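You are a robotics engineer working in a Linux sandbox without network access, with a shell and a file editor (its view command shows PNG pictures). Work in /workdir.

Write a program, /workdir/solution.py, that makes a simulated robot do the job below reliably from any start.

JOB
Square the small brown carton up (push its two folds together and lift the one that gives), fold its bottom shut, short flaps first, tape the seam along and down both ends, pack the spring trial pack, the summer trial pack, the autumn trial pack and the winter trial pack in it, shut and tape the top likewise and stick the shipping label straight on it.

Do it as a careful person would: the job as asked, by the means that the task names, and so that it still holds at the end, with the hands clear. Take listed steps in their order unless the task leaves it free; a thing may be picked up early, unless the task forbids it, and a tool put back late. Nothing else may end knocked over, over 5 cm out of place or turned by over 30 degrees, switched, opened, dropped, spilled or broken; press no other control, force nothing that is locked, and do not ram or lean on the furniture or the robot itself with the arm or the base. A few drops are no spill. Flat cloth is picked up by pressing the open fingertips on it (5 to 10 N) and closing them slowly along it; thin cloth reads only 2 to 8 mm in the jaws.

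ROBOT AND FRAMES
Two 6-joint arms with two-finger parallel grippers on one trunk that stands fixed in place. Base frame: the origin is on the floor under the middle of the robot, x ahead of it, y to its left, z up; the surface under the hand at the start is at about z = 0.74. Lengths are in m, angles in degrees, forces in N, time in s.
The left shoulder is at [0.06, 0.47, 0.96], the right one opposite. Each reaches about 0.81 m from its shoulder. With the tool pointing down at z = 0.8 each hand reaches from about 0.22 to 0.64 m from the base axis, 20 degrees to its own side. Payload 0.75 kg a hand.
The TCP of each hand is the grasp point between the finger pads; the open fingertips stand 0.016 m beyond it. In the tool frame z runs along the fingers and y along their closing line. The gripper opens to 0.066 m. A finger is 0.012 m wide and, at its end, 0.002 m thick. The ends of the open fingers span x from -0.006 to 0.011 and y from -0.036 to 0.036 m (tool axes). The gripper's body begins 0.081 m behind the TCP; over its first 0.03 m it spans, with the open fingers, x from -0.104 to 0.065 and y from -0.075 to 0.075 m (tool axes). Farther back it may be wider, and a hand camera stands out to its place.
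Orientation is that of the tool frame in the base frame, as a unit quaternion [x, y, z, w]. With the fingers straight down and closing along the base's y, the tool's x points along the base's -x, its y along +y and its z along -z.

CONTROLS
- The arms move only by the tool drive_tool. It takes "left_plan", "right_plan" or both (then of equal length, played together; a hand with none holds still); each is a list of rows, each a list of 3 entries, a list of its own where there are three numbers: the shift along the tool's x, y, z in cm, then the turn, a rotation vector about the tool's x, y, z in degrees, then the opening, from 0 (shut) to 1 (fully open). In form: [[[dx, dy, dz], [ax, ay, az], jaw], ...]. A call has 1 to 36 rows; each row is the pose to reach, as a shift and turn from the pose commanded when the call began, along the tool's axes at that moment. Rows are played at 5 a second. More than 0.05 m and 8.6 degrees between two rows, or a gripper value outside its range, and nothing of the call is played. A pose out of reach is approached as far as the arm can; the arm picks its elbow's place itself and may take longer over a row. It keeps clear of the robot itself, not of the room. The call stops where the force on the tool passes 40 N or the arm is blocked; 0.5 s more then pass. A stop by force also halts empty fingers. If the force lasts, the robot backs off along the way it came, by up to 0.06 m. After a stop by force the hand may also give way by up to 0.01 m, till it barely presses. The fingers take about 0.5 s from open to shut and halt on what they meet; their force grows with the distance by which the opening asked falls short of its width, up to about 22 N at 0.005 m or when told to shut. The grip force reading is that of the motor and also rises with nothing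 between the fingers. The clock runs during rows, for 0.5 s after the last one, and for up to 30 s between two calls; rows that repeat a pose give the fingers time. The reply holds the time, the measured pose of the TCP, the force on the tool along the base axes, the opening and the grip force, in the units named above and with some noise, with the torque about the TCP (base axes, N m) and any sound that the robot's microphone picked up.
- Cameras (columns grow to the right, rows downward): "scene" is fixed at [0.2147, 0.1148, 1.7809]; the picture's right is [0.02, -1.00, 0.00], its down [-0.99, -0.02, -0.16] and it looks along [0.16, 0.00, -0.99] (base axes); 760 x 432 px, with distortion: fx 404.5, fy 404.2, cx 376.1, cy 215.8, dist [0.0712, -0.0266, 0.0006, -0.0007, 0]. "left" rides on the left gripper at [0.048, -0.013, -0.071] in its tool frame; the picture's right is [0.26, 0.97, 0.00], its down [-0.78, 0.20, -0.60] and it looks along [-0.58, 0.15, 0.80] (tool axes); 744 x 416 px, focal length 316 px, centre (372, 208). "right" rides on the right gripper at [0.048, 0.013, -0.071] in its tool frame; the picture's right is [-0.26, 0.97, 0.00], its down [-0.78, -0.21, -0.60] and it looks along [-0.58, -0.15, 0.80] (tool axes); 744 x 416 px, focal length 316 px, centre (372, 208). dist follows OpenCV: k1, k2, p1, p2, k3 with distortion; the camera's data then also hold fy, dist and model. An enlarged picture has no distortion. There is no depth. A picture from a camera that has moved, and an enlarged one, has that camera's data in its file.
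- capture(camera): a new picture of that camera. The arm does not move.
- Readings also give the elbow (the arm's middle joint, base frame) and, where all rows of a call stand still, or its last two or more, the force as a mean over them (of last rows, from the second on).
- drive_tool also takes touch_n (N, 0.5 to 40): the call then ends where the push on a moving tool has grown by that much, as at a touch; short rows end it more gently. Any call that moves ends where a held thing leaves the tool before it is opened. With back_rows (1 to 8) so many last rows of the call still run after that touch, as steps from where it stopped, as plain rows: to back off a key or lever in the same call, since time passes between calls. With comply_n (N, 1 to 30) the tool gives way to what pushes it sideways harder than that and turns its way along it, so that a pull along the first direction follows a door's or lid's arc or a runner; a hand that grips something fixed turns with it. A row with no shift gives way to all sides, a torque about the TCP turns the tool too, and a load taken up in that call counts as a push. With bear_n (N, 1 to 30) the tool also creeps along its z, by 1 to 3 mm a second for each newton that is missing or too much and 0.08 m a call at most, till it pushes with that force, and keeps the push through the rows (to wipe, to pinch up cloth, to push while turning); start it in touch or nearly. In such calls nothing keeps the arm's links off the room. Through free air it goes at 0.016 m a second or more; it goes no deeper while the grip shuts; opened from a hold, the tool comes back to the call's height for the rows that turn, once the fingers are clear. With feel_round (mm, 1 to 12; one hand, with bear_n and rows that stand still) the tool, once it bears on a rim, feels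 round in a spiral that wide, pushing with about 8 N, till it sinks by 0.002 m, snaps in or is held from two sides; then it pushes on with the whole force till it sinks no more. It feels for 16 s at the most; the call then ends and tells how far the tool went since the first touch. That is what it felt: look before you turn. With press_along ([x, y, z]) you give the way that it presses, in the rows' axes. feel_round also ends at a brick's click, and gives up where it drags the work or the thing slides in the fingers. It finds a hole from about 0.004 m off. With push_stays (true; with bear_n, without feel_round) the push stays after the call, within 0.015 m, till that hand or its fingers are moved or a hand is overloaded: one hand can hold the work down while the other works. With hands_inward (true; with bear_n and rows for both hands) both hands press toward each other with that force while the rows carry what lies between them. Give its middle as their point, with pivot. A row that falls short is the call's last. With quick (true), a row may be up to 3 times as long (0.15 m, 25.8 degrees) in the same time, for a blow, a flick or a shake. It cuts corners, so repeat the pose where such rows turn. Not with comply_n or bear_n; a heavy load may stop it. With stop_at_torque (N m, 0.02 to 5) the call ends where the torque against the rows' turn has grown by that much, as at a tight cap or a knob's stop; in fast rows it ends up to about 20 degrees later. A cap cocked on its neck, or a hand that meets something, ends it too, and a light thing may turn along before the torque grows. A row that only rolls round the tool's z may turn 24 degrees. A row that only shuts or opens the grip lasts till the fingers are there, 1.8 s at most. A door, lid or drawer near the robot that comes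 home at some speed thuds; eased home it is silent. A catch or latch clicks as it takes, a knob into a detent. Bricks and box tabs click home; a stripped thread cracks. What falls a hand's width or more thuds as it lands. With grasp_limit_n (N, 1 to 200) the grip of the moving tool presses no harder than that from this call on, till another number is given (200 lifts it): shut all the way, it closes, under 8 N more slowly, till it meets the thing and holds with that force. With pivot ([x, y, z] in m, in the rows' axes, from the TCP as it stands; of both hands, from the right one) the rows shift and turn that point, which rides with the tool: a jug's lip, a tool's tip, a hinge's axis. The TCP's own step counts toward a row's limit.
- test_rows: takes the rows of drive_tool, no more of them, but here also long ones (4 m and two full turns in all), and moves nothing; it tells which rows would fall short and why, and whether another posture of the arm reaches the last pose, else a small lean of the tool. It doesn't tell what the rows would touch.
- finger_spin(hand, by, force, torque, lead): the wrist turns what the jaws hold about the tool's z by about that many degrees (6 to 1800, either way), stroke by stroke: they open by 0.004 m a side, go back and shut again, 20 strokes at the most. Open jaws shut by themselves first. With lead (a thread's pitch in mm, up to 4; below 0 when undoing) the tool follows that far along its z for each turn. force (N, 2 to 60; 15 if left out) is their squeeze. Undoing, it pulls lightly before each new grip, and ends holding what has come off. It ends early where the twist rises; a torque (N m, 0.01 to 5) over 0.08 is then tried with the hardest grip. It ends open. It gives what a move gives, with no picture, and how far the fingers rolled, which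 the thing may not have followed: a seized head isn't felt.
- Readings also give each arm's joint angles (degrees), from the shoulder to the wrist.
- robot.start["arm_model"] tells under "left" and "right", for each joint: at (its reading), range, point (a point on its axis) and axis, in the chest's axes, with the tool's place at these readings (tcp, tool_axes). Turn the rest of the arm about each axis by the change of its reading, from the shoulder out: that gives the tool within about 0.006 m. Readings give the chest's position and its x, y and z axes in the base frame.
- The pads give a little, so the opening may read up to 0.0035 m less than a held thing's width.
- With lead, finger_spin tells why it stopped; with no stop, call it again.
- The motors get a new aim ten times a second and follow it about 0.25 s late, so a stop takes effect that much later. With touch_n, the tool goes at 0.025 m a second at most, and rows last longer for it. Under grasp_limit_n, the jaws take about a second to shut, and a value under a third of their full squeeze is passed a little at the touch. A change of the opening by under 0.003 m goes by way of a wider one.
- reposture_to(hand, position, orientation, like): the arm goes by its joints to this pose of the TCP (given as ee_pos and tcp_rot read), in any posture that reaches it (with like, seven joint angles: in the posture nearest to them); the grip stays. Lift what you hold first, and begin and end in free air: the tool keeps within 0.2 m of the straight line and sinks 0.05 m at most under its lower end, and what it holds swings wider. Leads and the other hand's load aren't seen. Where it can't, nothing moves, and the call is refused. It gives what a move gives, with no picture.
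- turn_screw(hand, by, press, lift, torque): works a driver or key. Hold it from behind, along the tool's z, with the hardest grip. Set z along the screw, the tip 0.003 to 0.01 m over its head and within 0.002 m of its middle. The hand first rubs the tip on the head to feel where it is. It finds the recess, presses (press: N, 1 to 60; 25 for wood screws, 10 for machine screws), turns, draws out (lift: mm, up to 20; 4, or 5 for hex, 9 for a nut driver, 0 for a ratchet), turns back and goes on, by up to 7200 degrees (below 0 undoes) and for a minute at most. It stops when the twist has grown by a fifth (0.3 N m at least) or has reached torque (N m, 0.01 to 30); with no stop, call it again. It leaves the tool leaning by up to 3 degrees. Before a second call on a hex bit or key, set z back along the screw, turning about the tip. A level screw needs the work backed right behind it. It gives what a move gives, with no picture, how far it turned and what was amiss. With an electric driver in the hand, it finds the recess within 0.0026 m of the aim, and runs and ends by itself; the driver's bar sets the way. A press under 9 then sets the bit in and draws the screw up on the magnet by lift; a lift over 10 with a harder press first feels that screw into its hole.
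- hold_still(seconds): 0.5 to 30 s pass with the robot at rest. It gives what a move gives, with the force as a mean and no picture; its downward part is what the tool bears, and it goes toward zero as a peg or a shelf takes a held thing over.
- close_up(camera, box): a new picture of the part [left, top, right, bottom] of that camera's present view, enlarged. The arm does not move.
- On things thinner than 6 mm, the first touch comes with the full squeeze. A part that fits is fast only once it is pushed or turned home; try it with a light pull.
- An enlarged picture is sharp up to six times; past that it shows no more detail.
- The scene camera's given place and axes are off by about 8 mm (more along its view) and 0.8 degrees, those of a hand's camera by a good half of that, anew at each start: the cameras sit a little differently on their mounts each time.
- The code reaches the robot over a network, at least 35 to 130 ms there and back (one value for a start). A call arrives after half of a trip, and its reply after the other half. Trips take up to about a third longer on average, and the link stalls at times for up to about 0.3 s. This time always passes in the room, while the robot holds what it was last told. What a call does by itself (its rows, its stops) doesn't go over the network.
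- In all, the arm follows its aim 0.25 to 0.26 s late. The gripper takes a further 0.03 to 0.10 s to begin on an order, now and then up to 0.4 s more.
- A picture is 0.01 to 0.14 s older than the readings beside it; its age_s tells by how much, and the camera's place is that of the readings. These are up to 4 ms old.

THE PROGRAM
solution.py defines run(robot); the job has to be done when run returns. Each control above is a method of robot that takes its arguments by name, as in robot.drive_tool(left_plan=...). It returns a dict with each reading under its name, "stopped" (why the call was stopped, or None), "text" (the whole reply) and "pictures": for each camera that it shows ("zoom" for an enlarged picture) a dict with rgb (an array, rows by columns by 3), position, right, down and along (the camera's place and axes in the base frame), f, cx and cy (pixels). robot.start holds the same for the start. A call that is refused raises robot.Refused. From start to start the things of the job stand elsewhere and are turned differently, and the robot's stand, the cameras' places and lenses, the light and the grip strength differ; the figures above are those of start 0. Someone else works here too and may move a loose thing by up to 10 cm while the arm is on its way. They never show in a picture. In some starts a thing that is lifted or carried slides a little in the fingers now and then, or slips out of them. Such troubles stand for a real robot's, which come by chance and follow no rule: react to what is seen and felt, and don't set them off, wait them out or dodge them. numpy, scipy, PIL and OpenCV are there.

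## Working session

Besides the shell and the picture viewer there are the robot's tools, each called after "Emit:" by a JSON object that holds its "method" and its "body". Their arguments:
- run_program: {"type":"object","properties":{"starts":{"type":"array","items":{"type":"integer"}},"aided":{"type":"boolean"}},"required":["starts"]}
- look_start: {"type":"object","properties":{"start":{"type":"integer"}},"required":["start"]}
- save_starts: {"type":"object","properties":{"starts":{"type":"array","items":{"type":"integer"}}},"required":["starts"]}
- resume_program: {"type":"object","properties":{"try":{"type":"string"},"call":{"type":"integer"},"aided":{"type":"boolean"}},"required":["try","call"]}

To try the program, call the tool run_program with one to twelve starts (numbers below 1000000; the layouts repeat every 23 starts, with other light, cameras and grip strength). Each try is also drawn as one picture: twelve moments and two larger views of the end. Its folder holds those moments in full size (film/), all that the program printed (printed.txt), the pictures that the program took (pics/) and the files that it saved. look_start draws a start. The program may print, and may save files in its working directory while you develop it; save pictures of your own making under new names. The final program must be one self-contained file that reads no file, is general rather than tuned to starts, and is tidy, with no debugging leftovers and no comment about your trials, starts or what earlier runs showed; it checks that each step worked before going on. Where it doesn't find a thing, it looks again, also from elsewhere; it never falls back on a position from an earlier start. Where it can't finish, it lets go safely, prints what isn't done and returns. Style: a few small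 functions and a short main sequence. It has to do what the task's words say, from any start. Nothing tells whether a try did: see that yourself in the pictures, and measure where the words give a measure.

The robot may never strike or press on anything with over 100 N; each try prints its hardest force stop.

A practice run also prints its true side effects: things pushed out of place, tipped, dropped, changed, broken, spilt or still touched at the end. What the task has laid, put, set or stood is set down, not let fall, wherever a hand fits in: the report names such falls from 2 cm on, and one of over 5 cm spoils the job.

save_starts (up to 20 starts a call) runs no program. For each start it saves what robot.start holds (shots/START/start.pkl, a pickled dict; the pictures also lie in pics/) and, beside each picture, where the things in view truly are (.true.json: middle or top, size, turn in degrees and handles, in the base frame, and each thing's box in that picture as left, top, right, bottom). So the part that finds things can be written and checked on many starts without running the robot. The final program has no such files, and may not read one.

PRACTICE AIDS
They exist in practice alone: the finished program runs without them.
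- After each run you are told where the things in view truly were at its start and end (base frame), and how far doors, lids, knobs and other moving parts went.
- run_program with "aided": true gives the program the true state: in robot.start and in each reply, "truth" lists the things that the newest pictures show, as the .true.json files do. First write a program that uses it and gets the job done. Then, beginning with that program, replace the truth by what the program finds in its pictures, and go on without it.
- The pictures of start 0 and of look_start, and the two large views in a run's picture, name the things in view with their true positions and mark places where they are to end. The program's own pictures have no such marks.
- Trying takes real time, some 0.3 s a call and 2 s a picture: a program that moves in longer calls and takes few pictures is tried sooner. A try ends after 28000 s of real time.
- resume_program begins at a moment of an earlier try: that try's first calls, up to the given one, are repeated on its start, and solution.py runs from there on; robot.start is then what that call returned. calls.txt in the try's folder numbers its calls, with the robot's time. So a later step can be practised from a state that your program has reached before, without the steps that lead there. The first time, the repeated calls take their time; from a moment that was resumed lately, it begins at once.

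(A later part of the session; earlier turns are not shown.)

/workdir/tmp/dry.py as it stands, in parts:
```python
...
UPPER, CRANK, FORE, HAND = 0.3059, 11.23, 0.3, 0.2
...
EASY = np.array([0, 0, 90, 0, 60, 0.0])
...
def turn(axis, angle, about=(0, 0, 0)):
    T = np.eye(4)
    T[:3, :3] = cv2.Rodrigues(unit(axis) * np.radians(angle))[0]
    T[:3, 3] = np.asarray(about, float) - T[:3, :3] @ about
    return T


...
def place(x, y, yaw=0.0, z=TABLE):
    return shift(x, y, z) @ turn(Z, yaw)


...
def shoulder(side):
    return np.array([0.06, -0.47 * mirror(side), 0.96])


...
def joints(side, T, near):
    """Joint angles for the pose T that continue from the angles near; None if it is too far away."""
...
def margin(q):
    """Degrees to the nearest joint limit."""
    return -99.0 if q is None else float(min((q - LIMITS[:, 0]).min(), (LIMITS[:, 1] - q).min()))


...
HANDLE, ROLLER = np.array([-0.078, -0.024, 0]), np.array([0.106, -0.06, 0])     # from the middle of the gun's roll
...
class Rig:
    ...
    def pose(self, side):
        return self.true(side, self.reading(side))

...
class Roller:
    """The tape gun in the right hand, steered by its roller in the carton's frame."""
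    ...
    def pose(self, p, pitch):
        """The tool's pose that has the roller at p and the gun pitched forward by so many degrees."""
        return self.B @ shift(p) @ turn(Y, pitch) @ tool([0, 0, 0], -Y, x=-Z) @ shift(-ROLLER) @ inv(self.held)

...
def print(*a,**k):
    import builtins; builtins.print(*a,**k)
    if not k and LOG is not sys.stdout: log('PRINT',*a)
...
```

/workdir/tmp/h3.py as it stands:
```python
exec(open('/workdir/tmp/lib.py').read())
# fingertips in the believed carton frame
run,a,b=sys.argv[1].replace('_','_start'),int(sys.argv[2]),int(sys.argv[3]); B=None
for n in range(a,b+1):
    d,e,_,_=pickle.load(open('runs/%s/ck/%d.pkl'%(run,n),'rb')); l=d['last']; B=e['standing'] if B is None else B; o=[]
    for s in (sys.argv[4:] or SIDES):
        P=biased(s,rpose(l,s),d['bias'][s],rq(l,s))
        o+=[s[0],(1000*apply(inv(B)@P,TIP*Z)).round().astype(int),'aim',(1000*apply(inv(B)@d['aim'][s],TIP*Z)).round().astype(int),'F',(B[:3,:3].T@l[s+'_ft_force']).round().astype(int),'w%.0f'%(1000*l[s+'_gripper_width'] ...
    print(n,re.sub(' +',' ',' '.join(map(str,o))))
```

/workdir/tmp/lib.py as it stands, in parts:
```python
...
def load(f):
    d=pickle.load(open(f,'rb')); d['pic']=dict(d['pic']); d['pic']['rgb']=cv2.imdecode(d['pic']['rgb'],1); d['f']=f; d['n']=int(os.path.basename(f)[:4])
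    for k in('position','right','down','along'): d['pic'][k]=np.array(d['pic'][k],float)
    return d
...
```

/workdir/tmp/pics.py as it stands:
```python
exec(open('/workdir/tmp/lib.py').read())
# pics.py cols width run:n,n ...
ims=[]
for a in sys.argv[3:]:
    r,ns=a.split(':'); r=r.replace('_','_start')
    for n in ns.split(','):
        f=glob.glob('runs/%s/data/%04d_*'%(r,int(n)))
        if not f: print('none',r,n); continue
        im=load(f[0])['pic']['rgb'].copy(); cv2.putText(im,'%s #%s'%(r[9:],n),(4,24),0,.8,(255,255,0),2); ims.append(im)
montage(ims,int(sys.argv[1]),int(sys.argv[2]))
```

```bash
cd /workdir; for r in 232 234 235 236 237 241 247; do echo "## $r"; awk '/^== 10/{p=1} /^== 11/{p=0} p' runs/095_start$r/log.txt | cut -c1-150; done; grep -n "== 10" runs/095_start236/log.txt runs/095_start232/log.txt; echo; awk '/^== 17/{p=1} p' runs/095_start235/log.txt | cut -c1-210;  awk '/^== 17/{p=1} p' runs/095_start232/log.txt | cut -c1-210
```

```text
## 232
== 10 opening the top call 418 t 724.9
  box #419 open 0.344 0.040 -85 f[-10   7] true [-4, 5, 1, -1] w88 t91 err (5 2 0.8) m0.99 0.9s
  box #421 open 0.344 0.039 -85 f[-10   8] true [-4, 5, 1, -1] w88 t91 err (6 2 0.9) m0.97 1.0s
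  #424 drive_tool: stopped in row 5 (left hand): the held thing left the tool; the commanded pose is now the  | 
  box #427 open 0.352 0.032 -87 f[ -8 -18] true [-7, -18, 1, -1] w88 t89 err (5 2 -0.0) m0.98 0.8s
## 234
== 10 opening the top call 353 t 641.0
  box #354 open 0.343 0.034 -88 f[-2  0] true [0, -1, 0, 0] w88 t90 err (-1 -1 0.3) m0.97 0.9s
  box #356 open 0.342 0.038 -88 f[-2 -2] true [0, -1, 0, 0] w88 t90 err (-1 3 -0.0) m0.96 0.8s
  #359 drive_tool: stopped in row 5 (left hand): the held thing left the tool; the commanded pose is now the  | 
  box #362 open 0.343 0.029 -89 f[ -4 -23] true [-1, -24, 0, 0] w87 t90 err (0 1 0.1) m0.98 0.8s
## 235
== 10 opening the top call 358 t 609.5
  box #359 open 0.341 0.037 -87 f[-2  0] true [1, -1, 1, 0] w88 t90 err (1 2 0.8) m0.98 0.6s
  box #361 open 0.341 0.039 -88 f[-2  2] true [1, -1, 1, 0] w88 t90 err (1 3 0.5) m0.97 0.8s
  #364 drive_tool: stopped in row 5 (left hand): the held thing left the tool; the commanded pose is now the  | 
  box #367 open 0.345 0.032 -89 f[ -4 -20] true [-1, -22, 1, 0] w88 t90 err (1 4 0.1) m0.98 0.7s
## 236
== 10 opening the top call 437 t 756.4
  box #438 open 0.340 0.039 -87 f[-2  0] true [1, -1, 1, 0] w88 t90 err (4 -2 0.1) m0.97 0.7s
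  box #440 open 0.340 0.040 -87 f[ 0 52] true [1, -1, 1, 0] w88 t90 err (3 -1 0.2) m0.97 1.0s
  box #445 open 0.346 0.039 -84 f[-4  0] true [-1, -1, 1, 0] w88 t90 err (4 -0 0.5) m0.98 0.8s
PRINT spread flap: the long flap has not stayed open
  box #452 open 0.346 0.037 -85 f[-4  0] true [-1, -1, 1, 0] w88 t90 err (4 -3 0.3) m0.97 0.9s
  box #454 open 0.345 0.043 -85 f[-4  1] true [-1, -1, 1, 0] w88 t90 err (3 4 0.0) m0.96 1.0s
  box #459 open 0.350 0.040 -83 f[-4  0] true [-1, -1, 1, 0] w88 t90 err (4 2 -0.9) m0.97 0.6s
PRINT spread flap: the long flap has not stayed open
  box #466 open 0.349 0.040 -83 f[-4  0] true [-1, -1, 1, 0] w88 t90 err (4 3 -0.7) m0.98 0.8s
  box #468 open 0.349 0.039 -82 f[-4 54] true [-1, -1, 1, 0] w88 t90 err (4 2 -0.5) m0.97 0.7s
  box #473 open 0.356 0.042 -81 f[-4  0] true [-1, -1, 1, 0] w88 t90 err (4 3 -0.3) m0.98 0.7s
PRINT spread flap: the long flap has not stayed open
GAVE UP opening the top the long flap has not stayed open
## 237
== 10 opening the top call 350 t 610.9
  box #351 open 0.341 0.037 -88 f[-2  0] true [1, -1, 1, 0] w87 t90 err (-3 -2 -0.7) m0.99 0.8s
  box #353 open 0.340 0.037 -88 f[ 0 24] true [1, -1, 1, 0] w87 t90 err (-3 -2 -0.7) m0.97 1.1s
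  box #358 open 0.331 0.033 -88 f[ -2 -28] true [-1, -26, 1, 0] w87 t90 err (-6 -2 -0.8) m0.98 0.9s
## 241
== 10 opening the top call 441 t 752.2
  box #442 open 0.339 0.042 -85 f[-2  1] true [1, -1, 1, 0] w89 t90 err (1 -0 -1.0) m0.98 0.6s
  box #444 open 0.338 0.039 -85 f[-2  0] true [1, -1, 1, 0] w89 t90 err (0 -3 -1.0) m0.98 0.8s
  #447 drive_tool: stopped in row 5 (left hand): the held thing left the tool; the commanded pose is now the  | 
  box #450 open 0.344 0.031 -86 f[ -5 -16] true [-1, -17, 1, 0] w89 t90 err (1 -4 -1.0) m0.98 1.1s
## 247
== 10 opening the top call 381 t 641.7
  box #382 open 0.333 0.039 -87 f[ 0 -2] true [1, -1, 1, 0] w87 t90 err (1 4 0.2) m0.98 1.1s
  box #384 open 0.329 0.038 -88 f[ 3 -6] true [1, -1, 1, 0] w87 t90 err (-3 2 -0.9) m0.98 0.9s
  box #389 open 0.320 0.037 -86 f[  2 -26] true [-1, -24, 1, 0] w87 t90 err (1 2 1.0) m0.98 0.9s
runs/095_start236/log.txt:136:== 10 opening the top call 437 t 756.4
runs/095_start232/log.txt:132:== 10 opening the top call 418 t 724.9

== 17 sticking the label on call 596 t 1000.1
  box #597 shut 0.390 -0.135 -42 f[89 89] true [90, 90, 90, 90] w89 t90 err (-0 4 0.6) m0.96 0.7s
  label #599 0.622 0.189 10 err (-3 5 0.2) m0.90 0.6s
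  label #602 0.622 0.189 10 err (-3 5 0.1) m0.92 0.6s
    pinched #606 0.390 -0.139 -43 [90, 90, 90, 90] [-9  5 10] [ 1  0 -1] label [-0.046  0.397 -0.024] 53 0
    hover #610 0.390 -0.139 -43 [90, 90, 90, 90] [-2  3  2] [ 0  0 -1] label [0.016 0.03  0.057] 0 36
    laid #612 0.390 -0.139 -43 [90, 90, 90, 90] [ 1 -2  2] [0 0 0] label [0.009 0.03  0.009] 0 6
    held #616 0.390 -0.138 -43 [90, 90, 90, 90] [ 1 -1  1] [ 2 -6 21] label [0.009 0.03  0.008] 0 5
    out #618 0.390 -0.138 -43 [90, 90, 90, 90] [ 4 -5  3] [ 3 -6 21] label [0.007 0.03  0.003] 1 5
    alone #620 0.390 -0.139 -43 [90, 90, 90, 90] [-12  22  12] [ 4 -6 20] label [0.008 0.03  0.003] 1 5
  #621 drive_tool: stopped in row 10 (right hand): the force on the tool passed its limit at 40 N (the readin | 
PRINT stick label: stopped in row 10 (right hand): the force on the tool passed its limit at 40 N (the readings are from after the stop); the commanded pose is now the measured one
  box #629 shut 0.393 -0.141 -42 f[88 87] true [90, 90, 90, 90] w89 t90 err (1 2 1.8) m0.78 1.5s
  label #631 0.740 0.053 11 err (322 181 54.1) m0.54 0.5s
PRINT stick label: a pose is out of reach
  box #639 shut 0.392 -0.142 -42 f[89 87] true [90, 90, 90, 90] w89 t90 err (1 2 1.9) m0.77 1.2s
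  label #641 0.740 0.053 11 err (322 181 54.1) m0.54 0.5s
PRINT stick label: a pose is out of reach
GAVE UP sticking the label on a pose is out of reach
== 17 sticking the label on call 663 t 1109.8
  box #664 shut 0.382 -0.133 -42 f[88 87] true [90, 90, 90, 90] w89 t90 err (4 1 0.2) m0.96 0.7s
  label #666 0.557 0.234 0 err (2 4 0.3) m0.95 0.5s
  label #669 0.557 0.234 1 err (2 4 0.5) m0.95 0.5s
    pinched #674 0.378 -0.134 -42 [90, 90, 90, 90] [-10   6  14] [0 0 0] label [-0.111  0.389 -0.026] 43 0
    hover #680 0.378 -0.134 -42 [90, 90, 90, 90] [ 0 -1  1] [1 0 0] label [0.017 0.026 0.056] -1 36
    laid #682 0.377 -0.134 -42 [90, 90, 90, 90] [ 2 -2  1] [1 0 0] label [0.007 0.026 0.007] -1 2
    held #686 0.377 -0.133 -42 [90, 90, 90, 90] [ 2 -2  3] [ 2 -7 24] label [0.007 0.026 0.007] -1 0
    out #688 0.377 -0.133 -42 [90, 90, 90, 90] [ 3 -6  5] [ 3 -8 23] label [0.006 0.026 0.001] -1 0
    alone #690 0.377 -0.133 -42 [90, 90, 90, 90] [-8 17  9] [ 3 -9 23] label [0.006 0.026 0.001] -1 0
    rubbed #692 0.378 -0.135 -42 [90, 90, 90, 90] [-4  6  3] [-5 -4  0] label [0.006 0.026 0.   ] 0 0
    rubbed #694 0.378 -0.134 -42 [90, 90, 90, 90] [-3  4  2] [-4 -3  0] label [0.006 0.026 0.   ] 0 0
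    rubbed #696 0.377 -0.134 -42 [90, 90, 90, 90] [-3  3  0] [-6 -4  1] label [0.006 0.027 0.   ] 0 0
  #697 drive_tool:  | left hand out of reach, approached as far as the arm can: row 2 (row 2: the arm would meet the robot's body; short by 0.005 m and 0.0 degrees) / the left wrist leant on something, up to 5 
  #698 drive_tool:  | left hand out of reach, approached as far as the arm can: row 2 (row 2: the arm would meet the robot's body; short by 0.004 m and 0.0 degrees)
    end #702 0.377 -0.134 -42 [90, 90, 90, 90] [ 3 -2  1] [2 1 2] label [0.006 0.027 0.   ] 0 0
  box #704 shut 0.383 -0.131 -41 f[88 88] true [90, 90, 90, 90] w89 t90 err (6 2 0.7) m0.74 1.1s
PRINT The label lies 0.5 degrees off the carton's length.
FINISHED call 705 t 1184.9
```

```bash
cd /workdir; python3 tmp/h3.py 095_236 440 444; echo; python3 tmp/h3.py 095_232 421 426; echo; python3 tmp/h3.py 095_247 384 388; python3 tmp/h3.py 095_235 612 622;  python3 tmp/pics.py 3 500 095_236:440,445 095_247:389 095_235:616,620,629
```

```text
440 l [ -1 75 130] aim [ 1 77 140] F [-3 -3 -1] w66 r [ 7 -77 129] aim [ 1 -76 140] F [ 5 -4 -1] w66
441 l [ 0 75 45] aim [ 0 77 48] F [1 1 2] w66 r [ 1 -76 25] aim [ 0 -77 28] F [-1 0 1] w66
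442 l [ 26 102 24] aim [ 0 143 22] F [ -7 -15 12] w28 r [ 15 -82 19] aim [ 0 -122 28] F [-5 16 0] w28
443 l [-2 97 95] aim [ 0 99 120] F [ 1 2 -2] w52 r [ 3 -79 97] aim [ 0 -77 120] F [ 0 0 -2] w52
444 l [-392 -47 172] aim [-393 -48 175] F [1 2 2] w66 r [464 -95 173] aim [466 -96 175] F [-1 3 1] w66

421 l [ -5 74 130] aim [ 0 77 140] F [-3 -3 0] w66 r [ 4 -78 130] aim [ 0 -77 140] F [ 5 -4 -1] w66
422 l [-3 76 43] aim [ 0 77 48] F [0 1 2] w66 r [ 1 -78 24] aim [ 0 -77 28] F [0 1 2] w66
423 l [ 19 113 25] aim [ 0 143 22] F [ -6 -14 13] w29 r [ 15 -86 17] aim [ 0 -122 28] F [-4 14 -1] w28
424 l [ 11 103 30] aim [ 11 103 30] F [-4 -5 1] w30 r [ 10 -85 16] aim [ 10 -85 16] F [-5 4 0] w26
425 l [ -1 99 103] aim [ 0 99 120] F [ 1 0 -2] w52 r [ 1 -80 113] aim [ 0 -77 120] F [ 0 0 -3] w53
426 l [-394 -37 172] aim [-396 -41 175] F [1 3 2] w66 r [ 462 -116 178] aim [ 461 -114 175] F [0 3 2] w66

384 l [ -6 78 138] aim [ -3 81 140] F [-4 -4 -1] w66 r [ 4 -73 131] aim [ 0 -72 140] F [ 5 -4 -1] w66
385 l [-1 79 55] aim [ 0 77 48] F [0 0 2] w66 r [ 2 -76 25] aim [ 0 -77 28] F [-1 1 2] w66
386 l [ 14 124 27] aim [ 0 143 22] F [ -5 -11 5] w27 r [ 12 -91 13] aim [ 0 -122 28] F [-5 10 -2] w27
387 l [ -2 98 104] aim [ 0 99 120] F [ 0 0 -2] w53 r [ 4 -78 96] aim [ 0 -77 120] F [ 0 1 -3] w53
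388 l [-393 -42 175] aim [-394 -45 175] F [1 3 1] w66 r [465 -74 173] aim [465 -76 175] F [0 3 2] w66
612 l [-33 28 18] aim [-37 24 14] F [ 2 -1 2] w0 r [ 109 -300 171] aim [ 110 -299 175] F [0 0 0] w66
613 l [-33 28 18] aim [-37 24 14] F [3 0 2] w0 r [34 25 74] aim [35 28 82] F [-2 -6 0] w40
614 l [-34 28 18] aim [-37 24 14] F [2 0 2] w0 r [34 27 18] aim [35 28 22] F [0 1 1] w40
615 l [-34 28 17] aim [-37 24 14] F [2 0 1] w0 r [34 29 1] aim [ 15 28 -10] F [ 6 -3 21] w40
616 l [-34 28 17] aim [-37 24 14] F [2 0 1] w0 r [34 29 1] aim [ 15 28 -10] F [ 6 -3 21] w40
617 l [-69 32 14] aim [-77 24 12] F [ 6 -1 3] w12 r [34 29 1] aim [ 15 28 -10] F [ 6 -3 21] w40
618 l [-69 32 14] aim [-77 24 12] F [ 6 -1 3] w12 r [34 29 1] aim [ 15 28 -10] F [ 6 -3 21] w40
619 l [-114 28 -24] aim [-109 24 -24] F [-24 8 12] w0 r [35 29 1] aim [ 15 28 -10] F [ 8 -2 20] w40
620 l [-114 28 -24] aim [-109 24 -24] F [-24 8 12] w0 r [35 29 1] aim [ 15 28 -10] F [ 8 -2 20] w40
621 l [-112 26 -25] aim [-112 26 -25] F [-2 1 1] w0 r [-1 33 2] aim [-1 33 2] F [ 0 -3 0] w40
622 l [-113 25 -26] aim [-112 26 -25] F [ 1 -1 0] w16 r [ 2 34 2] aim [-1 33 2] F [0 4 1] w57
```

View /workdir/tmp/a.png

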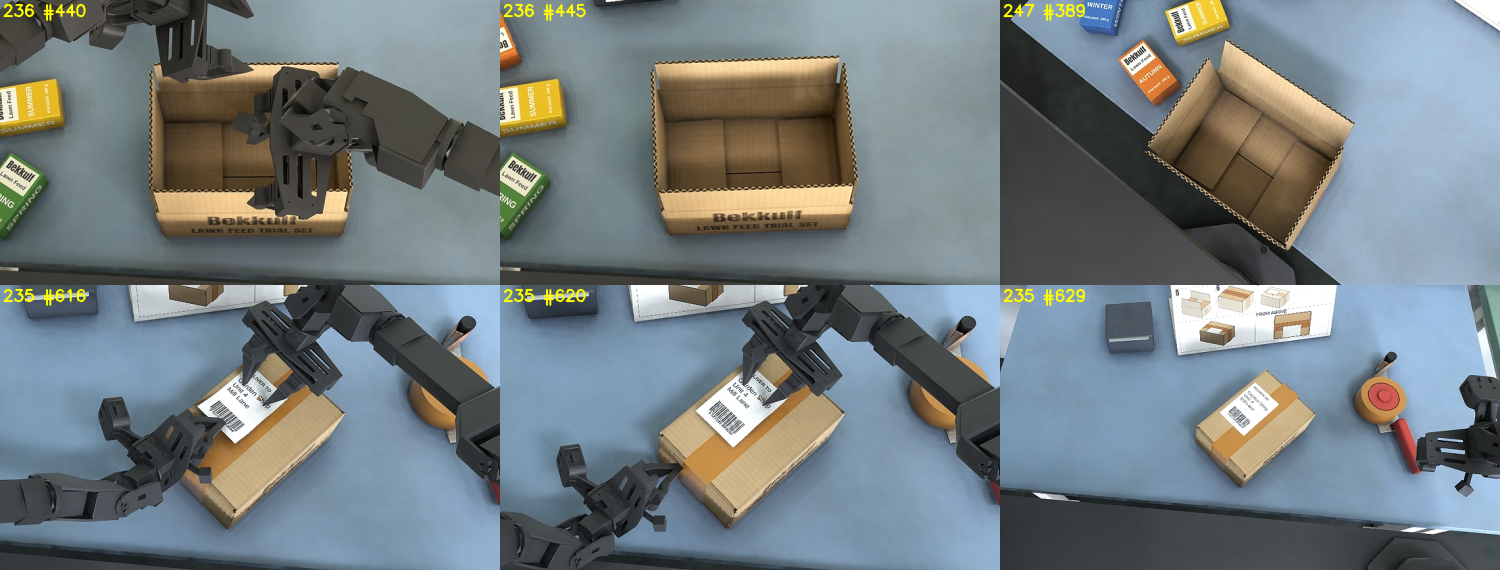

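```bash
cd /workdir; python3 - <<'E'
import pickle
d,e,n,t=pickle.load(open('runs/095_start232/ck/s18.pkl','rb'))
for k,v in t.items(): print(k,{a:b for a,b in v.items() if a not in('name','box')})
print(d['last']['text'][:1500])
E
tail -30 runs/095_start232/printed.txt | cut -c1-300; python3 tmp/h3.py 095_232 686 698 right; python3 - <<'E'
import pickle
for n in range(672,700):
    d,e,_,t=pickle.load(open('/workdir/runs/095_start232/ck/%d.pkl'%n,'rb'))
    x=[l for l in d['last']['text'].split('\n') if 'heard' in l or 'stopped' in l]
    if x: print(n,x)
E
```

```text
C {'centre': [0.428, -0.076, 0.792], 'size': [0.22, 0.101, 0.004], 'yaw': -42.0, 'tilt': 90, 'foot_top_z': [0.742, 0.843]}
spring trial pack {'centre': [0.418, -0.169, 0.767], 'size': [0.052, 0.09, 0.04], 'yaw': -134.0, 'tilt': 0, 'foot_top_z': [0.747, 0.788]}
C inside {'top': [0.37, -0.126, 0.748], 'size': [0.208, 0.138], 'yaw': -44.0}
summer trial pack {'centre': [0.336, -0.082, 0.767], 'size': [0.052, 0.09, 0.04], 'yaw': 45.0, 'tilt': 0, 'foot_top_z': [0.747, 0.788]}
autumn trial pack {'centre': [0.423, -0.165, 0.807], 'size': [0.052, 0.09, 0.04], 'yaw': 45.0, 'tilt': 0, 'foot_top_z': [0.787, 0.828]}
winter trial pack {'centre': [0.345, -0.091, 0.807], 'size': [0.052, 0.09, 0.04], 'yaw': 48.0, 'tilt': 0, 'foot_top_z': [0.787, 0.827]}
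shipping label {'centre': [0.4, -0.118, 0.845], 'size': [0.076, 0.114, 0.0], 'yaw': -132.0, 'tilt': 0, 'foot_top_z': [0.845, 0.846]}
C left bottom flap {'centre': [0.318, -0.075, 0.746], 'handles': [[0.323, -0.113, 0.746]], 'moves': 'turns', 'axis': [-0.68, -0.73, 0.0], 'pivot': [0.29, -0.049, 0.746], 'now': 89.7, 'shut_open': [90.0, 0.0]}
C left wall {'centre': [0.294, -0.059, 0.792], 'moves': 'turns', 'axis': [0.0, 0.0, -1.0], 'pivot': [0.246, -0.117, 0.792], 'now': 89.3, 'shut_open': [90.0, 0.0]}
C front bottom flap {'centre': [0.397, -0.098, 0.742], 'handles': [[0.35, -0.095, 0.742]], 'moves': 'turns', 'axis': [-0.72, 0.69, 0.0], 'pivot': [0.423, -0.071, 0.742], 'now': 89.7, 'shut_open': [90.0, 0.0]}
C left top flap {'centre': [0.323, -0.084, 0.839], 'handles': [[0.345, -0.104, 0.839]], 'moves': 'turns', 'axis': [0.66, 0.75, 0.0], 'pivot': [0.294, -0.059, 0.839], 'now': 89.9, 'shut_open': [90.0, 0.0]}
C back bottom flap {'centre': [0.353, -0.163, 0.742], 'handles': [[0.399, -0.165, 0.742]], 'moves': 'turns', 'axis': [0.75, -0.67, 0.0], 'pivot': [0.327, -0.191, 0.742], 'now': 90.0, 'shut_open': [90.0, 0.0]}
C back wall {'centre': [0.327, -0.191, 0.792], 'moves': 'turns', 'axis': [0.0, 0.0, -1.0], 'pivot': [0.41, -0.263, 0.792], 'now': 90.7, 'shut_open': [90.0, 0.0]}
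C front top flap {'centre': [0.403, -0.104, 0.843], 'handles': [[0.383, -0.126, 0.843]], 'moves': 'turns', 'axis': [0.75, -0.67, 0.0], 'pivot': [0.428, -0.076, 0.843], 'now': 90.2, 'shut_open': [90.0, 0.0]}
C back top flap {'centre': [0.353, -0.163, 0.843], 'handles': [[0.372, -0.141, 0.843]], 'moves': 'turns', 'axis': [-0.75, 0.67, 0.0], 'pivot': [0.327, -0.191, 0.843], 'now': 89.9, 'shut_open': [90.0, 0.0]}
label feeder {'centre': [0.579, 0.23, 0.777], 'size': [0.12, 0.118, 0.075], 'yaw': -91.0, 'tilt': 0, 'foot_top_z': [0.74, 0.815]}
red tape gun {'centre': [0.419, -0.468, 0.769], 'size': [0.307, 0.125, 0.058], 'yaw': 13.0, 'tilt': 0, 'foot_top_z': [0.74, 0.798], 'handles': [[0.332, -0.507, 0.769]]}
leaflet {'centre': [0.789, -0.14, 0.873], 'size': [0.42, 0.193, 0.265], 'yaw': -90.0, 'tilt': 0, 'foot_top_z': [0.74, 1.005]}
C right bottom flap {'centre': [0.423, -0.177, 0.746], 'handles': [[0.418, -0.14, 0.746]], 'moves': 'turns', 'axis': [0.68, 0.73, 0.0], 'pivot': [0.451, -0.204, 0.746], 'now': 89.7, 'shut_open': [90.0, 0.0]}
C right wall {'centre': [0.461, -0.208, 0.792], 'moves': 'turns', 'axis': [0.0, 0.0, -1.0], 'pivot': [0.509, -0.151, 0.792], 'now': 89.3, 'shut_open': [90.0, 0.0]}
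C right top flap {'centre': [0.432, -0.183, 0.839], 'handles': [[0.41, -0.163, 0.839]], 'moves': 'turns', 'axis': [-0.66, -0.75, 0.0], 'pivot': [0.461, -0.208, 0.839], 'now': 89.9, 'shut_open': [90.0, 0.0]}
clock: 1184.9
left_ee_pos: [0.2698, 0.4272, 1.0339]
left_tcp_rot: [0.023, 0.996, -0.014, 0.089]
left_ft_force: [2.8, -1.8, 1.2]
left_moment: [0.02, -0.16, -0.05]
left_gripper_width: 0.066
left_finger_force: 0.0
left_joint angles: [11.7, -34.6, 0.0, 126.5, -0.2, 77.8, 9.0]
left_elbow: [-0.0577, 0.4944, 1.242]
right_ee_pos: [0.2607, -0.4295, 1.0397]
right_tcp_rot: [0.026, 0.996, 0.022, 0.083]
right_ft_force: [1.8, 0.9, 1.7]
right_moment: [0.01, 0.08, 0.0]
right_gripper_width: 0.0655
right_finger_force: 0.0
right_joint angles: [11.0, -36.3, 0.0, 126.4, 0.4, 80.0, 13.9]
right_elbow: [-0.0674, -0.4942, 1.2348]
left joints allow a turn about the tool's z of: [180.0, -160.0]
right joints allow a turn about the tool's z of: [160.0, -180.0]
chest position: [-0.0, 0.0002, 0.9601]
chest axes: [[1.0, 0.0, 0.0], [0.0, 1.0, 0.0], [0.0, 0.0, 1.0]]
tape seam: the tape does not stick
The label lies 0.5 degrees off the carton's length.
686 r [38 28 3] aim [ 15 28 -10] F [ 7 -4 24] w41
687 r [38 28 3] aim [ 15 28 -10] F [ 7 -4 23] w41
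688 r [38 28 3] aim [ 15 28 -10] F [ 7 -4 23] w41
689 r [38 28 3] aim [ 15 28 -10] F [ 8 -5 23] w41
690 r [38 28 3] aim [ 15 28 -10] F [ 8 -5 23] w41
691 r [48 24 20] aim [50 28 27] F [-1 -6 0] w40
692 r [48 24 20] aim [50 28 27] F [-1 -6 0] w40
693 r [48 24 20] aim [50 28 27] F [-1 -5 0] w17
694 r [48 24 20] aim [50 28 27] F [-1 -5 0] w17
695 r [49 24 19] aim [50 28 27] F [-2 -7 1] w62
696 r [49 24 19] aim [50 28 27] F [-2 -7 1] w62
697 r [49 24 58] aim [49 24 58] F [ 1 0 -3] w40
698 r [50 27 82] aim [50 27 82] F [ 0 1 -3] w40
```

```bash
cd /workdir; cat tmp/d1.py; grep -h "LIMIT" runs/095*/log.txt | awk '{print $2}' | sort | uniq -c; grep -n "LIMIT" runs/095*/log.txt | cut -c10-120 | head -50; awk '/^== 5/{p=1} /^== 6/{p=0} p' runs/095_start233/log.txt | cut -c1-200 | head -20
```

```text
g=dry()
class E:
    def note(s,*a): pass
for x,z in((0.38,0.917),(0.43,0.917),(0.38,0.845),(0.43,0.845)):
    print('==',x,z)
    B=place(x,-0.113,-42,z); gun=Roller(g,B); T=gun.pose([0.17,0,0.05],10)
    g=Rig(Dry({'left':B@finger([-0.065,0,0],0,36),'right':T})); gun=Roller(g,B)
    def tape(normal,pitch,turns,lengths,least=0):
        for t in turns[:2]:
            gun.off=gun.sag.copy(); h=gun.held
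            gun.press(np.array([t, 0, 0.0135] if normal @ Z else [0.125 * normal[0], 0, t]), pitch, normal, 13); gun.held=h
    gun.tape=tape
    lay_tape(g,E(),gun)
    gun.to(-0.18,0.09,-20); gun.to(0.17,0.07,5)
     11 right
start236/log.txt:92:  LIMIT right -99.0 [ 0.5634 -0.2431  1.1928] [ 18.  24.  37.  23.  89. -32.]
start236/log.txt:94:  LIMIT right -99.0 [ 0.5694 -0.2452  1.1729] [ 14.  36.  21.  27.  98. -25.]
start239/log.txt:93:  LIMIT right -99.0 [ 0.6184 -0.2539  1.0495] [  9.  42.  28.  41.  93. -32.]
start239/log.txt:95:  LIMIT right -99.0 [ 0.6106 -0.2523  1.0656] [  9.  51.  16.  41. 100. -26.]
start239/log.txt:96:  LIMIT right -99.0 [ 0.6179 -0.2533  1.0496] [  9.  51.  16.  41. 100. -26.]
start239/log.txt:100:  LIMIT right -99.0 [ 0.6079 -0.2729  1.03  ] [  8.  52.  25.  37.  98. -31.]
start239/log.txt:102:  LIMIT right -99.0 [ 0.6083 -0.2731  1.0301] [  8.  56.  14.  38. 103. -27.]
start241/log.txt:111:  LIMIT right -99.0 [0.1745 0.0627 1.1671] [ 97.  45.  28. -60. 103.  14.]
start241/log.txt:113:  LIMIT right -99.0 [0.1745 0.0628 1.1663] [ 96.  48.  19. -56. 104.  10.]
start241/log.txt:115:  LIMIT right -99.0 [0.2195 0.0227 1.218 ] [ 88.  31.  27. -40. 100.  15.]
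start252/log.txt:96:  LIMIT right -99.0 [ 0.7257 -0.2925  1.208 ] [  3.  31.  40.  27.  72. 259.]
== 5 squaring the carton up call 92 t 198.6
  tube #94 0.499 -0.093 -92 a1 true a2 err (-0 3 0.5) m0.97 1.9s
  tube #96 0.499 -0.091 -92 a1 true a2 err (-0 5 0.5) m0.98 1.8s
PRINT square up: a pose is out of reach
  tube #104 0.498 -0.092 -93 a1 true a2 err (-1 4 0.4) m0.98 1.7s
  tube #106 0.499 -0.091 -93 a1 true a2 err (-0 5 0.4) m0.98 1.8s
PRINT square up: a pose is out of reach
  tube #114 0.499 -0.092 -93 a1 true a2 err (-0 4 0.3) m0.98 2.0s
  tube #116 0.498 -0.091 -92 a0 true a2 err (-1 5 0.6) m0.97 1.8s
PRINT square up: a pose is out of reach
GAVE UP squaring the carton up a pose is out of reach
```

```bash
cd /workdir; cat > tmp/d2.py <<'E'
exec(open('/workdir/tmp/lib.py').read())
class R: pass
W=[('show',.17,.05,10),('r0',.155,-.02,30),('r1',.141,-.054,30),('r2',.11,0,30),('r3',.135,.035,20),('t0',.1,.028,-10),('t1',-.1,.0135,-10),('l0',-.112,.028,-30),('l1',-.143,.012,-62),('l2',-.11,-.056,-62),('l3',-.16,.04,-50),('b0',-.1,.05,-30),('b1',.1,.05,-5),('b2',.16,.045,10)]
def ev(x,y,h,z,sw):
    gun=Roller(R(),place(x,y,h,z)); gun.held=gun.held@turn(Y,sw,HANDLE); o=[]
    for n,u,w,p in W:
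        T=gun.pose([u,0,w+0.014],p); d=np.linalg.norm(T[:3,3]-HAND*T[:3,2]-shoulder('right')); q=joints('right',T,EASY)
        o.append((1000*(0.604-d),margin(q),q))
    return o
print(' '*26,*['%6s'%w[0] for w in W])
for z in (0.917,0.845):
  for x,y,h in ((0.38,-0.113,-42),(0.38,-0.113,-35),(0.43,-0.113,-42),(0.38,-0.14,-42),(0.38,-0.14,-48),(0.43,-0.14,-48),(0.36,-0.14,-48)):
    for sw in (-4,10,16):
        print('%.3f %.2f %.3f %d sw%3d'%(z,x,y,h,sw),*['%3d/%2d'%(a,max(b,-9)) for a,b,_ in ev(x,y,h,z,sw)])
E
python3 tmp/d2.py; grep -h "edge" runs/095*/log.txt | cut -c1-90
```

```text
                             show     r0     r1     r2     r3     t0     t1     l0     l1     l2     l3     b0     b1     b2
0.917 0.38 -0.113 -42 sw -4  71/57  83/45 106/46 103/52  83/56 139/74 139/71 101/59  54/33  95/34  44/39  94/58 117/72  79/59
0.917 0.38 -0.113 -42 sw 10  25/39  38/36  60/39  56/43  36/40  91/61  90/57  53/41   6/17  47/25  -3/-9  45/39  70/54  33/42
0.917 0.38 -0.113 -42 sw 16   6/27  18/31  41/34  36/35  17/30  71/52  70/48  32/32 -13/-9  27/20 -23/-9  25/29  50/45  14/31
0.917 0.38 -0.113 -35 sw -4  42/49  45/35  67/37  68/44  52/47 128/71 154/75 129/66  98/43 139/42  84/47 120/64 104/68  51/51
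0.917 0.38 -0.113 -35 sw 10  -1/-9   1/20  23/28  22/33   7/29  82/60 104/61  80/48  49/30  90/35  35/30  70/46  58/52   7/28
0.917 0.38 -0.113 -35 sw 16 -19/-9 -17/-9   5/20   3/23 -11/-9  62/51  83/52  59/39  29/23  70/31  15/22  50/37  38/42 -11/-9
0.917 0.43 -0.113 -42 sw -4  31/45  37/33  59/35  59/41  42/44 107/65 123/67  95/59  59/34  99/35  47/40  86/59  85/63  39/47
0.917 0.43 -0.113 -42 sw 10 -13/-9  -7/-9  13/24  12/29  -4/-9  60/57  74/58  46/44  10/20  50/26  -1/-9  37/42  38/50  -5/-9
0.917 0.43 -0.113 -42 sw 16 -32/-9 -26/-9  -5/-9  -7/-9 -23/-9  40/48  53/48  25/34  -9/-9  29/21 -21/-9  17/31  18/39 -24/-9
0.917 0.38 -0.140 -42 sw -4  74/58  83/45 106/46 105/52  86/56 149/76 158/76 123/60  79/39 121/39  68/42 114/59 126/74  82/59
0.917 0.38 -0.140 -42 sw 10  29/38  38/37  61/39  58/41  39/39 102/62 109/59  74/43  31/25  73/32  20/25  66/41  80/55  37/41
0.917 0.38 -0.140 -42 sw 16  10/28  19/29  42/35  39/34  20/30  82/53  88/50  54/35  11/17  53/27   0/14  46/33  60/46  18/31
0.917 0.38 -0.140 -48 sw -4  98/63 116/52 139/52 135/59 112/62 157/79 145/73  99/55  43/30  85/32  34/36  92/54 137/77 106/64
0.917 0.38 -0.140 -48 sw 10  52/44  70/44  93/46  87/47  65/45 109/62  97/56  51/38  -4/-9  38/23 -12/-9  44/36  89/56  59/46
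0.917 0.38 -0.140 -48 sw 16  32/35  50/37  73/43  67/40  45/36  89/53  76/47  31/29 -23/-9  18/17 -31/-9  24/27  69/47  40/37
0.917 0.43 -0.140 -48 sw -4  59/54  71/42  92/43  90/49  71/52 126/70 128/69  92/58  46/31  87/33  36/37  85/58 106/68  67/55
0.917 0.43 -0.140 -48 sw 10  13/35  25/32  47/35  43/40  24/38  79/60  79/57  43/41  -1/-9  38/23 -11/-9  36/38  58/53  21/39
0.917 0.43 -0.140 -48 sw 16  -5/-9   5/24  27/30  23/33   4/26  59/50  59/47  23/31 -21/-9  18/17 -31/-9  15/28  38/43   1/21
0.917 0.36 -0.140 -48 sw -4 113/64 134/56 158/56 152/63 128/63 169/78 150/72 101/53  40/29  83/32  32/34  94/52 149/77 121/65
0.917 0.36 -0.140 -48 sw 10  66/46  88/46 111/50 104/49  80/46 120/62 102/55  53/36  -6/-9  36/22 -14/-9  46/34 101/57  74/48
0.917 0.36 -0.140 -48 sw 16  47/38  68/39  92/46  84/42  61/39 100/53  82/47  34/28 -25/-9  17/16 -33/-9  27/26  81/48  54/40
0.845 0.38 -0.113 -42 sw -4 112/58 108/42 126/41 132/49 120/55 185/73 183/70 140/59  71/29 104/28  71/38 135/61 165/72 120/59
0.845 0.38 -0.113 -42 sw 10  67/51  64/35  83/36  86/43  74/48 138/67 135/64  91/51  23/18  57/20  23/27  86/50 118/66  75/52
0.845 0.38 -0.113 -42 sw 16  48/45  45/32  64/33  66/39  55/44 117/64 114/61  71/44   3/ 9  37/16   4/18  66/42  97/60  55/48
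0.845 0.38 -0.113 -35 sw -4  81/50  68/33  86/33  95/41  87/47 173/70 199/70 170/65 117/38 149/35 114/47 163/67 150/68  90/52
0.845 0.38 -0.113 -35 sw 10  38/42  25/25  44/27  51/34  43/39 127/64 150/67 121/58  68/30 101/29  65/38 114/56 105/62  46/44
0.845 0.38 -0.113 -35 sw 16  20/37   7/18  26/22  32/30  24/34 108/61 129/64 100/51  48/26  81/26  45/31  93/49  85/58  28/40
0.845 0.43 -0.113 -42 sw -4  70/47  60/31  77/31  85/39  76/45 150/65 165/66 133/57  77/30 107/28  75/39 127/59 130/64  77/49
0.845 0.43 -0.113 -42 sw 10  25/38  16/21  34/24  39/31  30/36 104/59 116/60  84/50  28/20  60/21  26/28  78/51  83/57  33/40
0.845 0.43 -0.113 -42 sw 16   6/28  -2/-9  16/18  20/26  11/29  84/55  95/56  63/46   8/12  39/16   6/20  57/45  63/53  14/34
0.845 0.38 -0.140 -42 sw -4 115/58 108/42 127/41 134/49 123/55 196/71 204/69 163/64  97/34 131/32  96/43 158/66 175/74 124/60
0.845 0.38 -0.140 -42 sw 10  71/52  65/36  84/36  88/43  78/49 150/70 155/69 115/54  49/26  84/26  49/32 109/52 128/68  79/53
0.845 0.38 -0.140 -42 sw 16  52/45  46/32  66/33  69/40  58/43 130/67 134/64  94/47  30/21  64/22  29/25  88/45 108/61  60/47
0.845 0.38 -0.140 -48 sw -4 142/64 143/48 161/47 165/55 151/61 206/68 189/71 137/58  60/26  94/26  61/35 133/61 187/73 149/65
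0.845 0.38 -0.140 -48 sw 10  96/58  98/43 117/43 119/50 105/55 158/72 141/66  90/48  13/14  47/18  14/23  85/47 139/70 103/59
0.845 0.38 -0.140 -48 sw 16  76/50  79/40  98/40  99/47  85/49 137/67 121/61  70/41  -6/-9  28/13  -4/-9  65/39 118/62  84/52
0.845 0.43 -0.140 -48 sw -4  99/55  95/39 113/38 118/46 107/52 171/70 171/67 130/57  63/27  95/26  63/36 125/59 152/69 107/56
0.845 0.43 -0.140 -48 sw 10  54/47  50/32  69/33  72/40  61/45 124/64 123/61  81/49  15/15  48/18  15/24  76/50 105/62  62/49
0.845 0.43 -0.140 -48 sw 16  35/43  31/28  50/29  53/36  41/40 104/60 102/58  61/44  -4/-9  28/13  -4/-9  55/42  84/59  42/44
0.845 0.36 -0.140 -48 sw -4 158/68 162/52 181/50 184/58 168/65 219/65 195/71 139/59  57/26  92/25  59/35 135/60 200/70 166/69
0.845 0.36 -0.140 -48 sw 10 112/59 117/47 136/46 137/53 122/58 170/75 147/67  92/46  10/13  46/18  13/22  88/45 152/71 119/61
0.845 0.36 -0.140 -48 sw 16  92/52  97/44 117/44 117/51 102/51 149/67 127/60  72/40  -8/-9  27/13  -5/-9  68/38 131/63 100/53
  edge 0.206 cam [-0.0318  0.111   2.1512] rest [ 0.2672 -0.43  ]
  edge 0.198 cam [ 0.0802 -0.3519  2.1113] rest [ 0.2521 -0.5596]
  edge 0.248 cam [0.2351 0.023  1.7985] rest [ 0.2672 -0.43  ]
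  edge 0.196 cam [ 0.0223 -0.0211  1.7295] rest [ 0.2672 -0.43  ]
  edge 0.202 cam [-0.118  -0.0054  2.1012] rest [ 0.2672 -0.43  ]
  edge 0.198 cam [0.2491 0.1589 1.8006] rest [ 0.2672 -0.43  ]
  edge 0.200 cam [ 0.1595 -0.7129  1.4121] rest [ 0.1149 -0.6748]
  edge 0.186 cam [ 0.0611 -0.102   1.7606] rest [ 0.2672 -0.43  ]
  edge 0.202 cam [ 0.1616 -0.0048  1.8315] rest [ 0.2672 -0.43  ]
  edge 0.198 cam [ 0.1007 -0.3086  2.1412] rest [ 0.2521 -0.5596]
  edge 0.254 cam [ 0.2496 -0.1354  1.811 ] rest [ 0.2672 -0.43  ]
  edge 0.310 cam [0.3574 0.1442 1.8206] rest [ 0.2672 -0.43  ]
```

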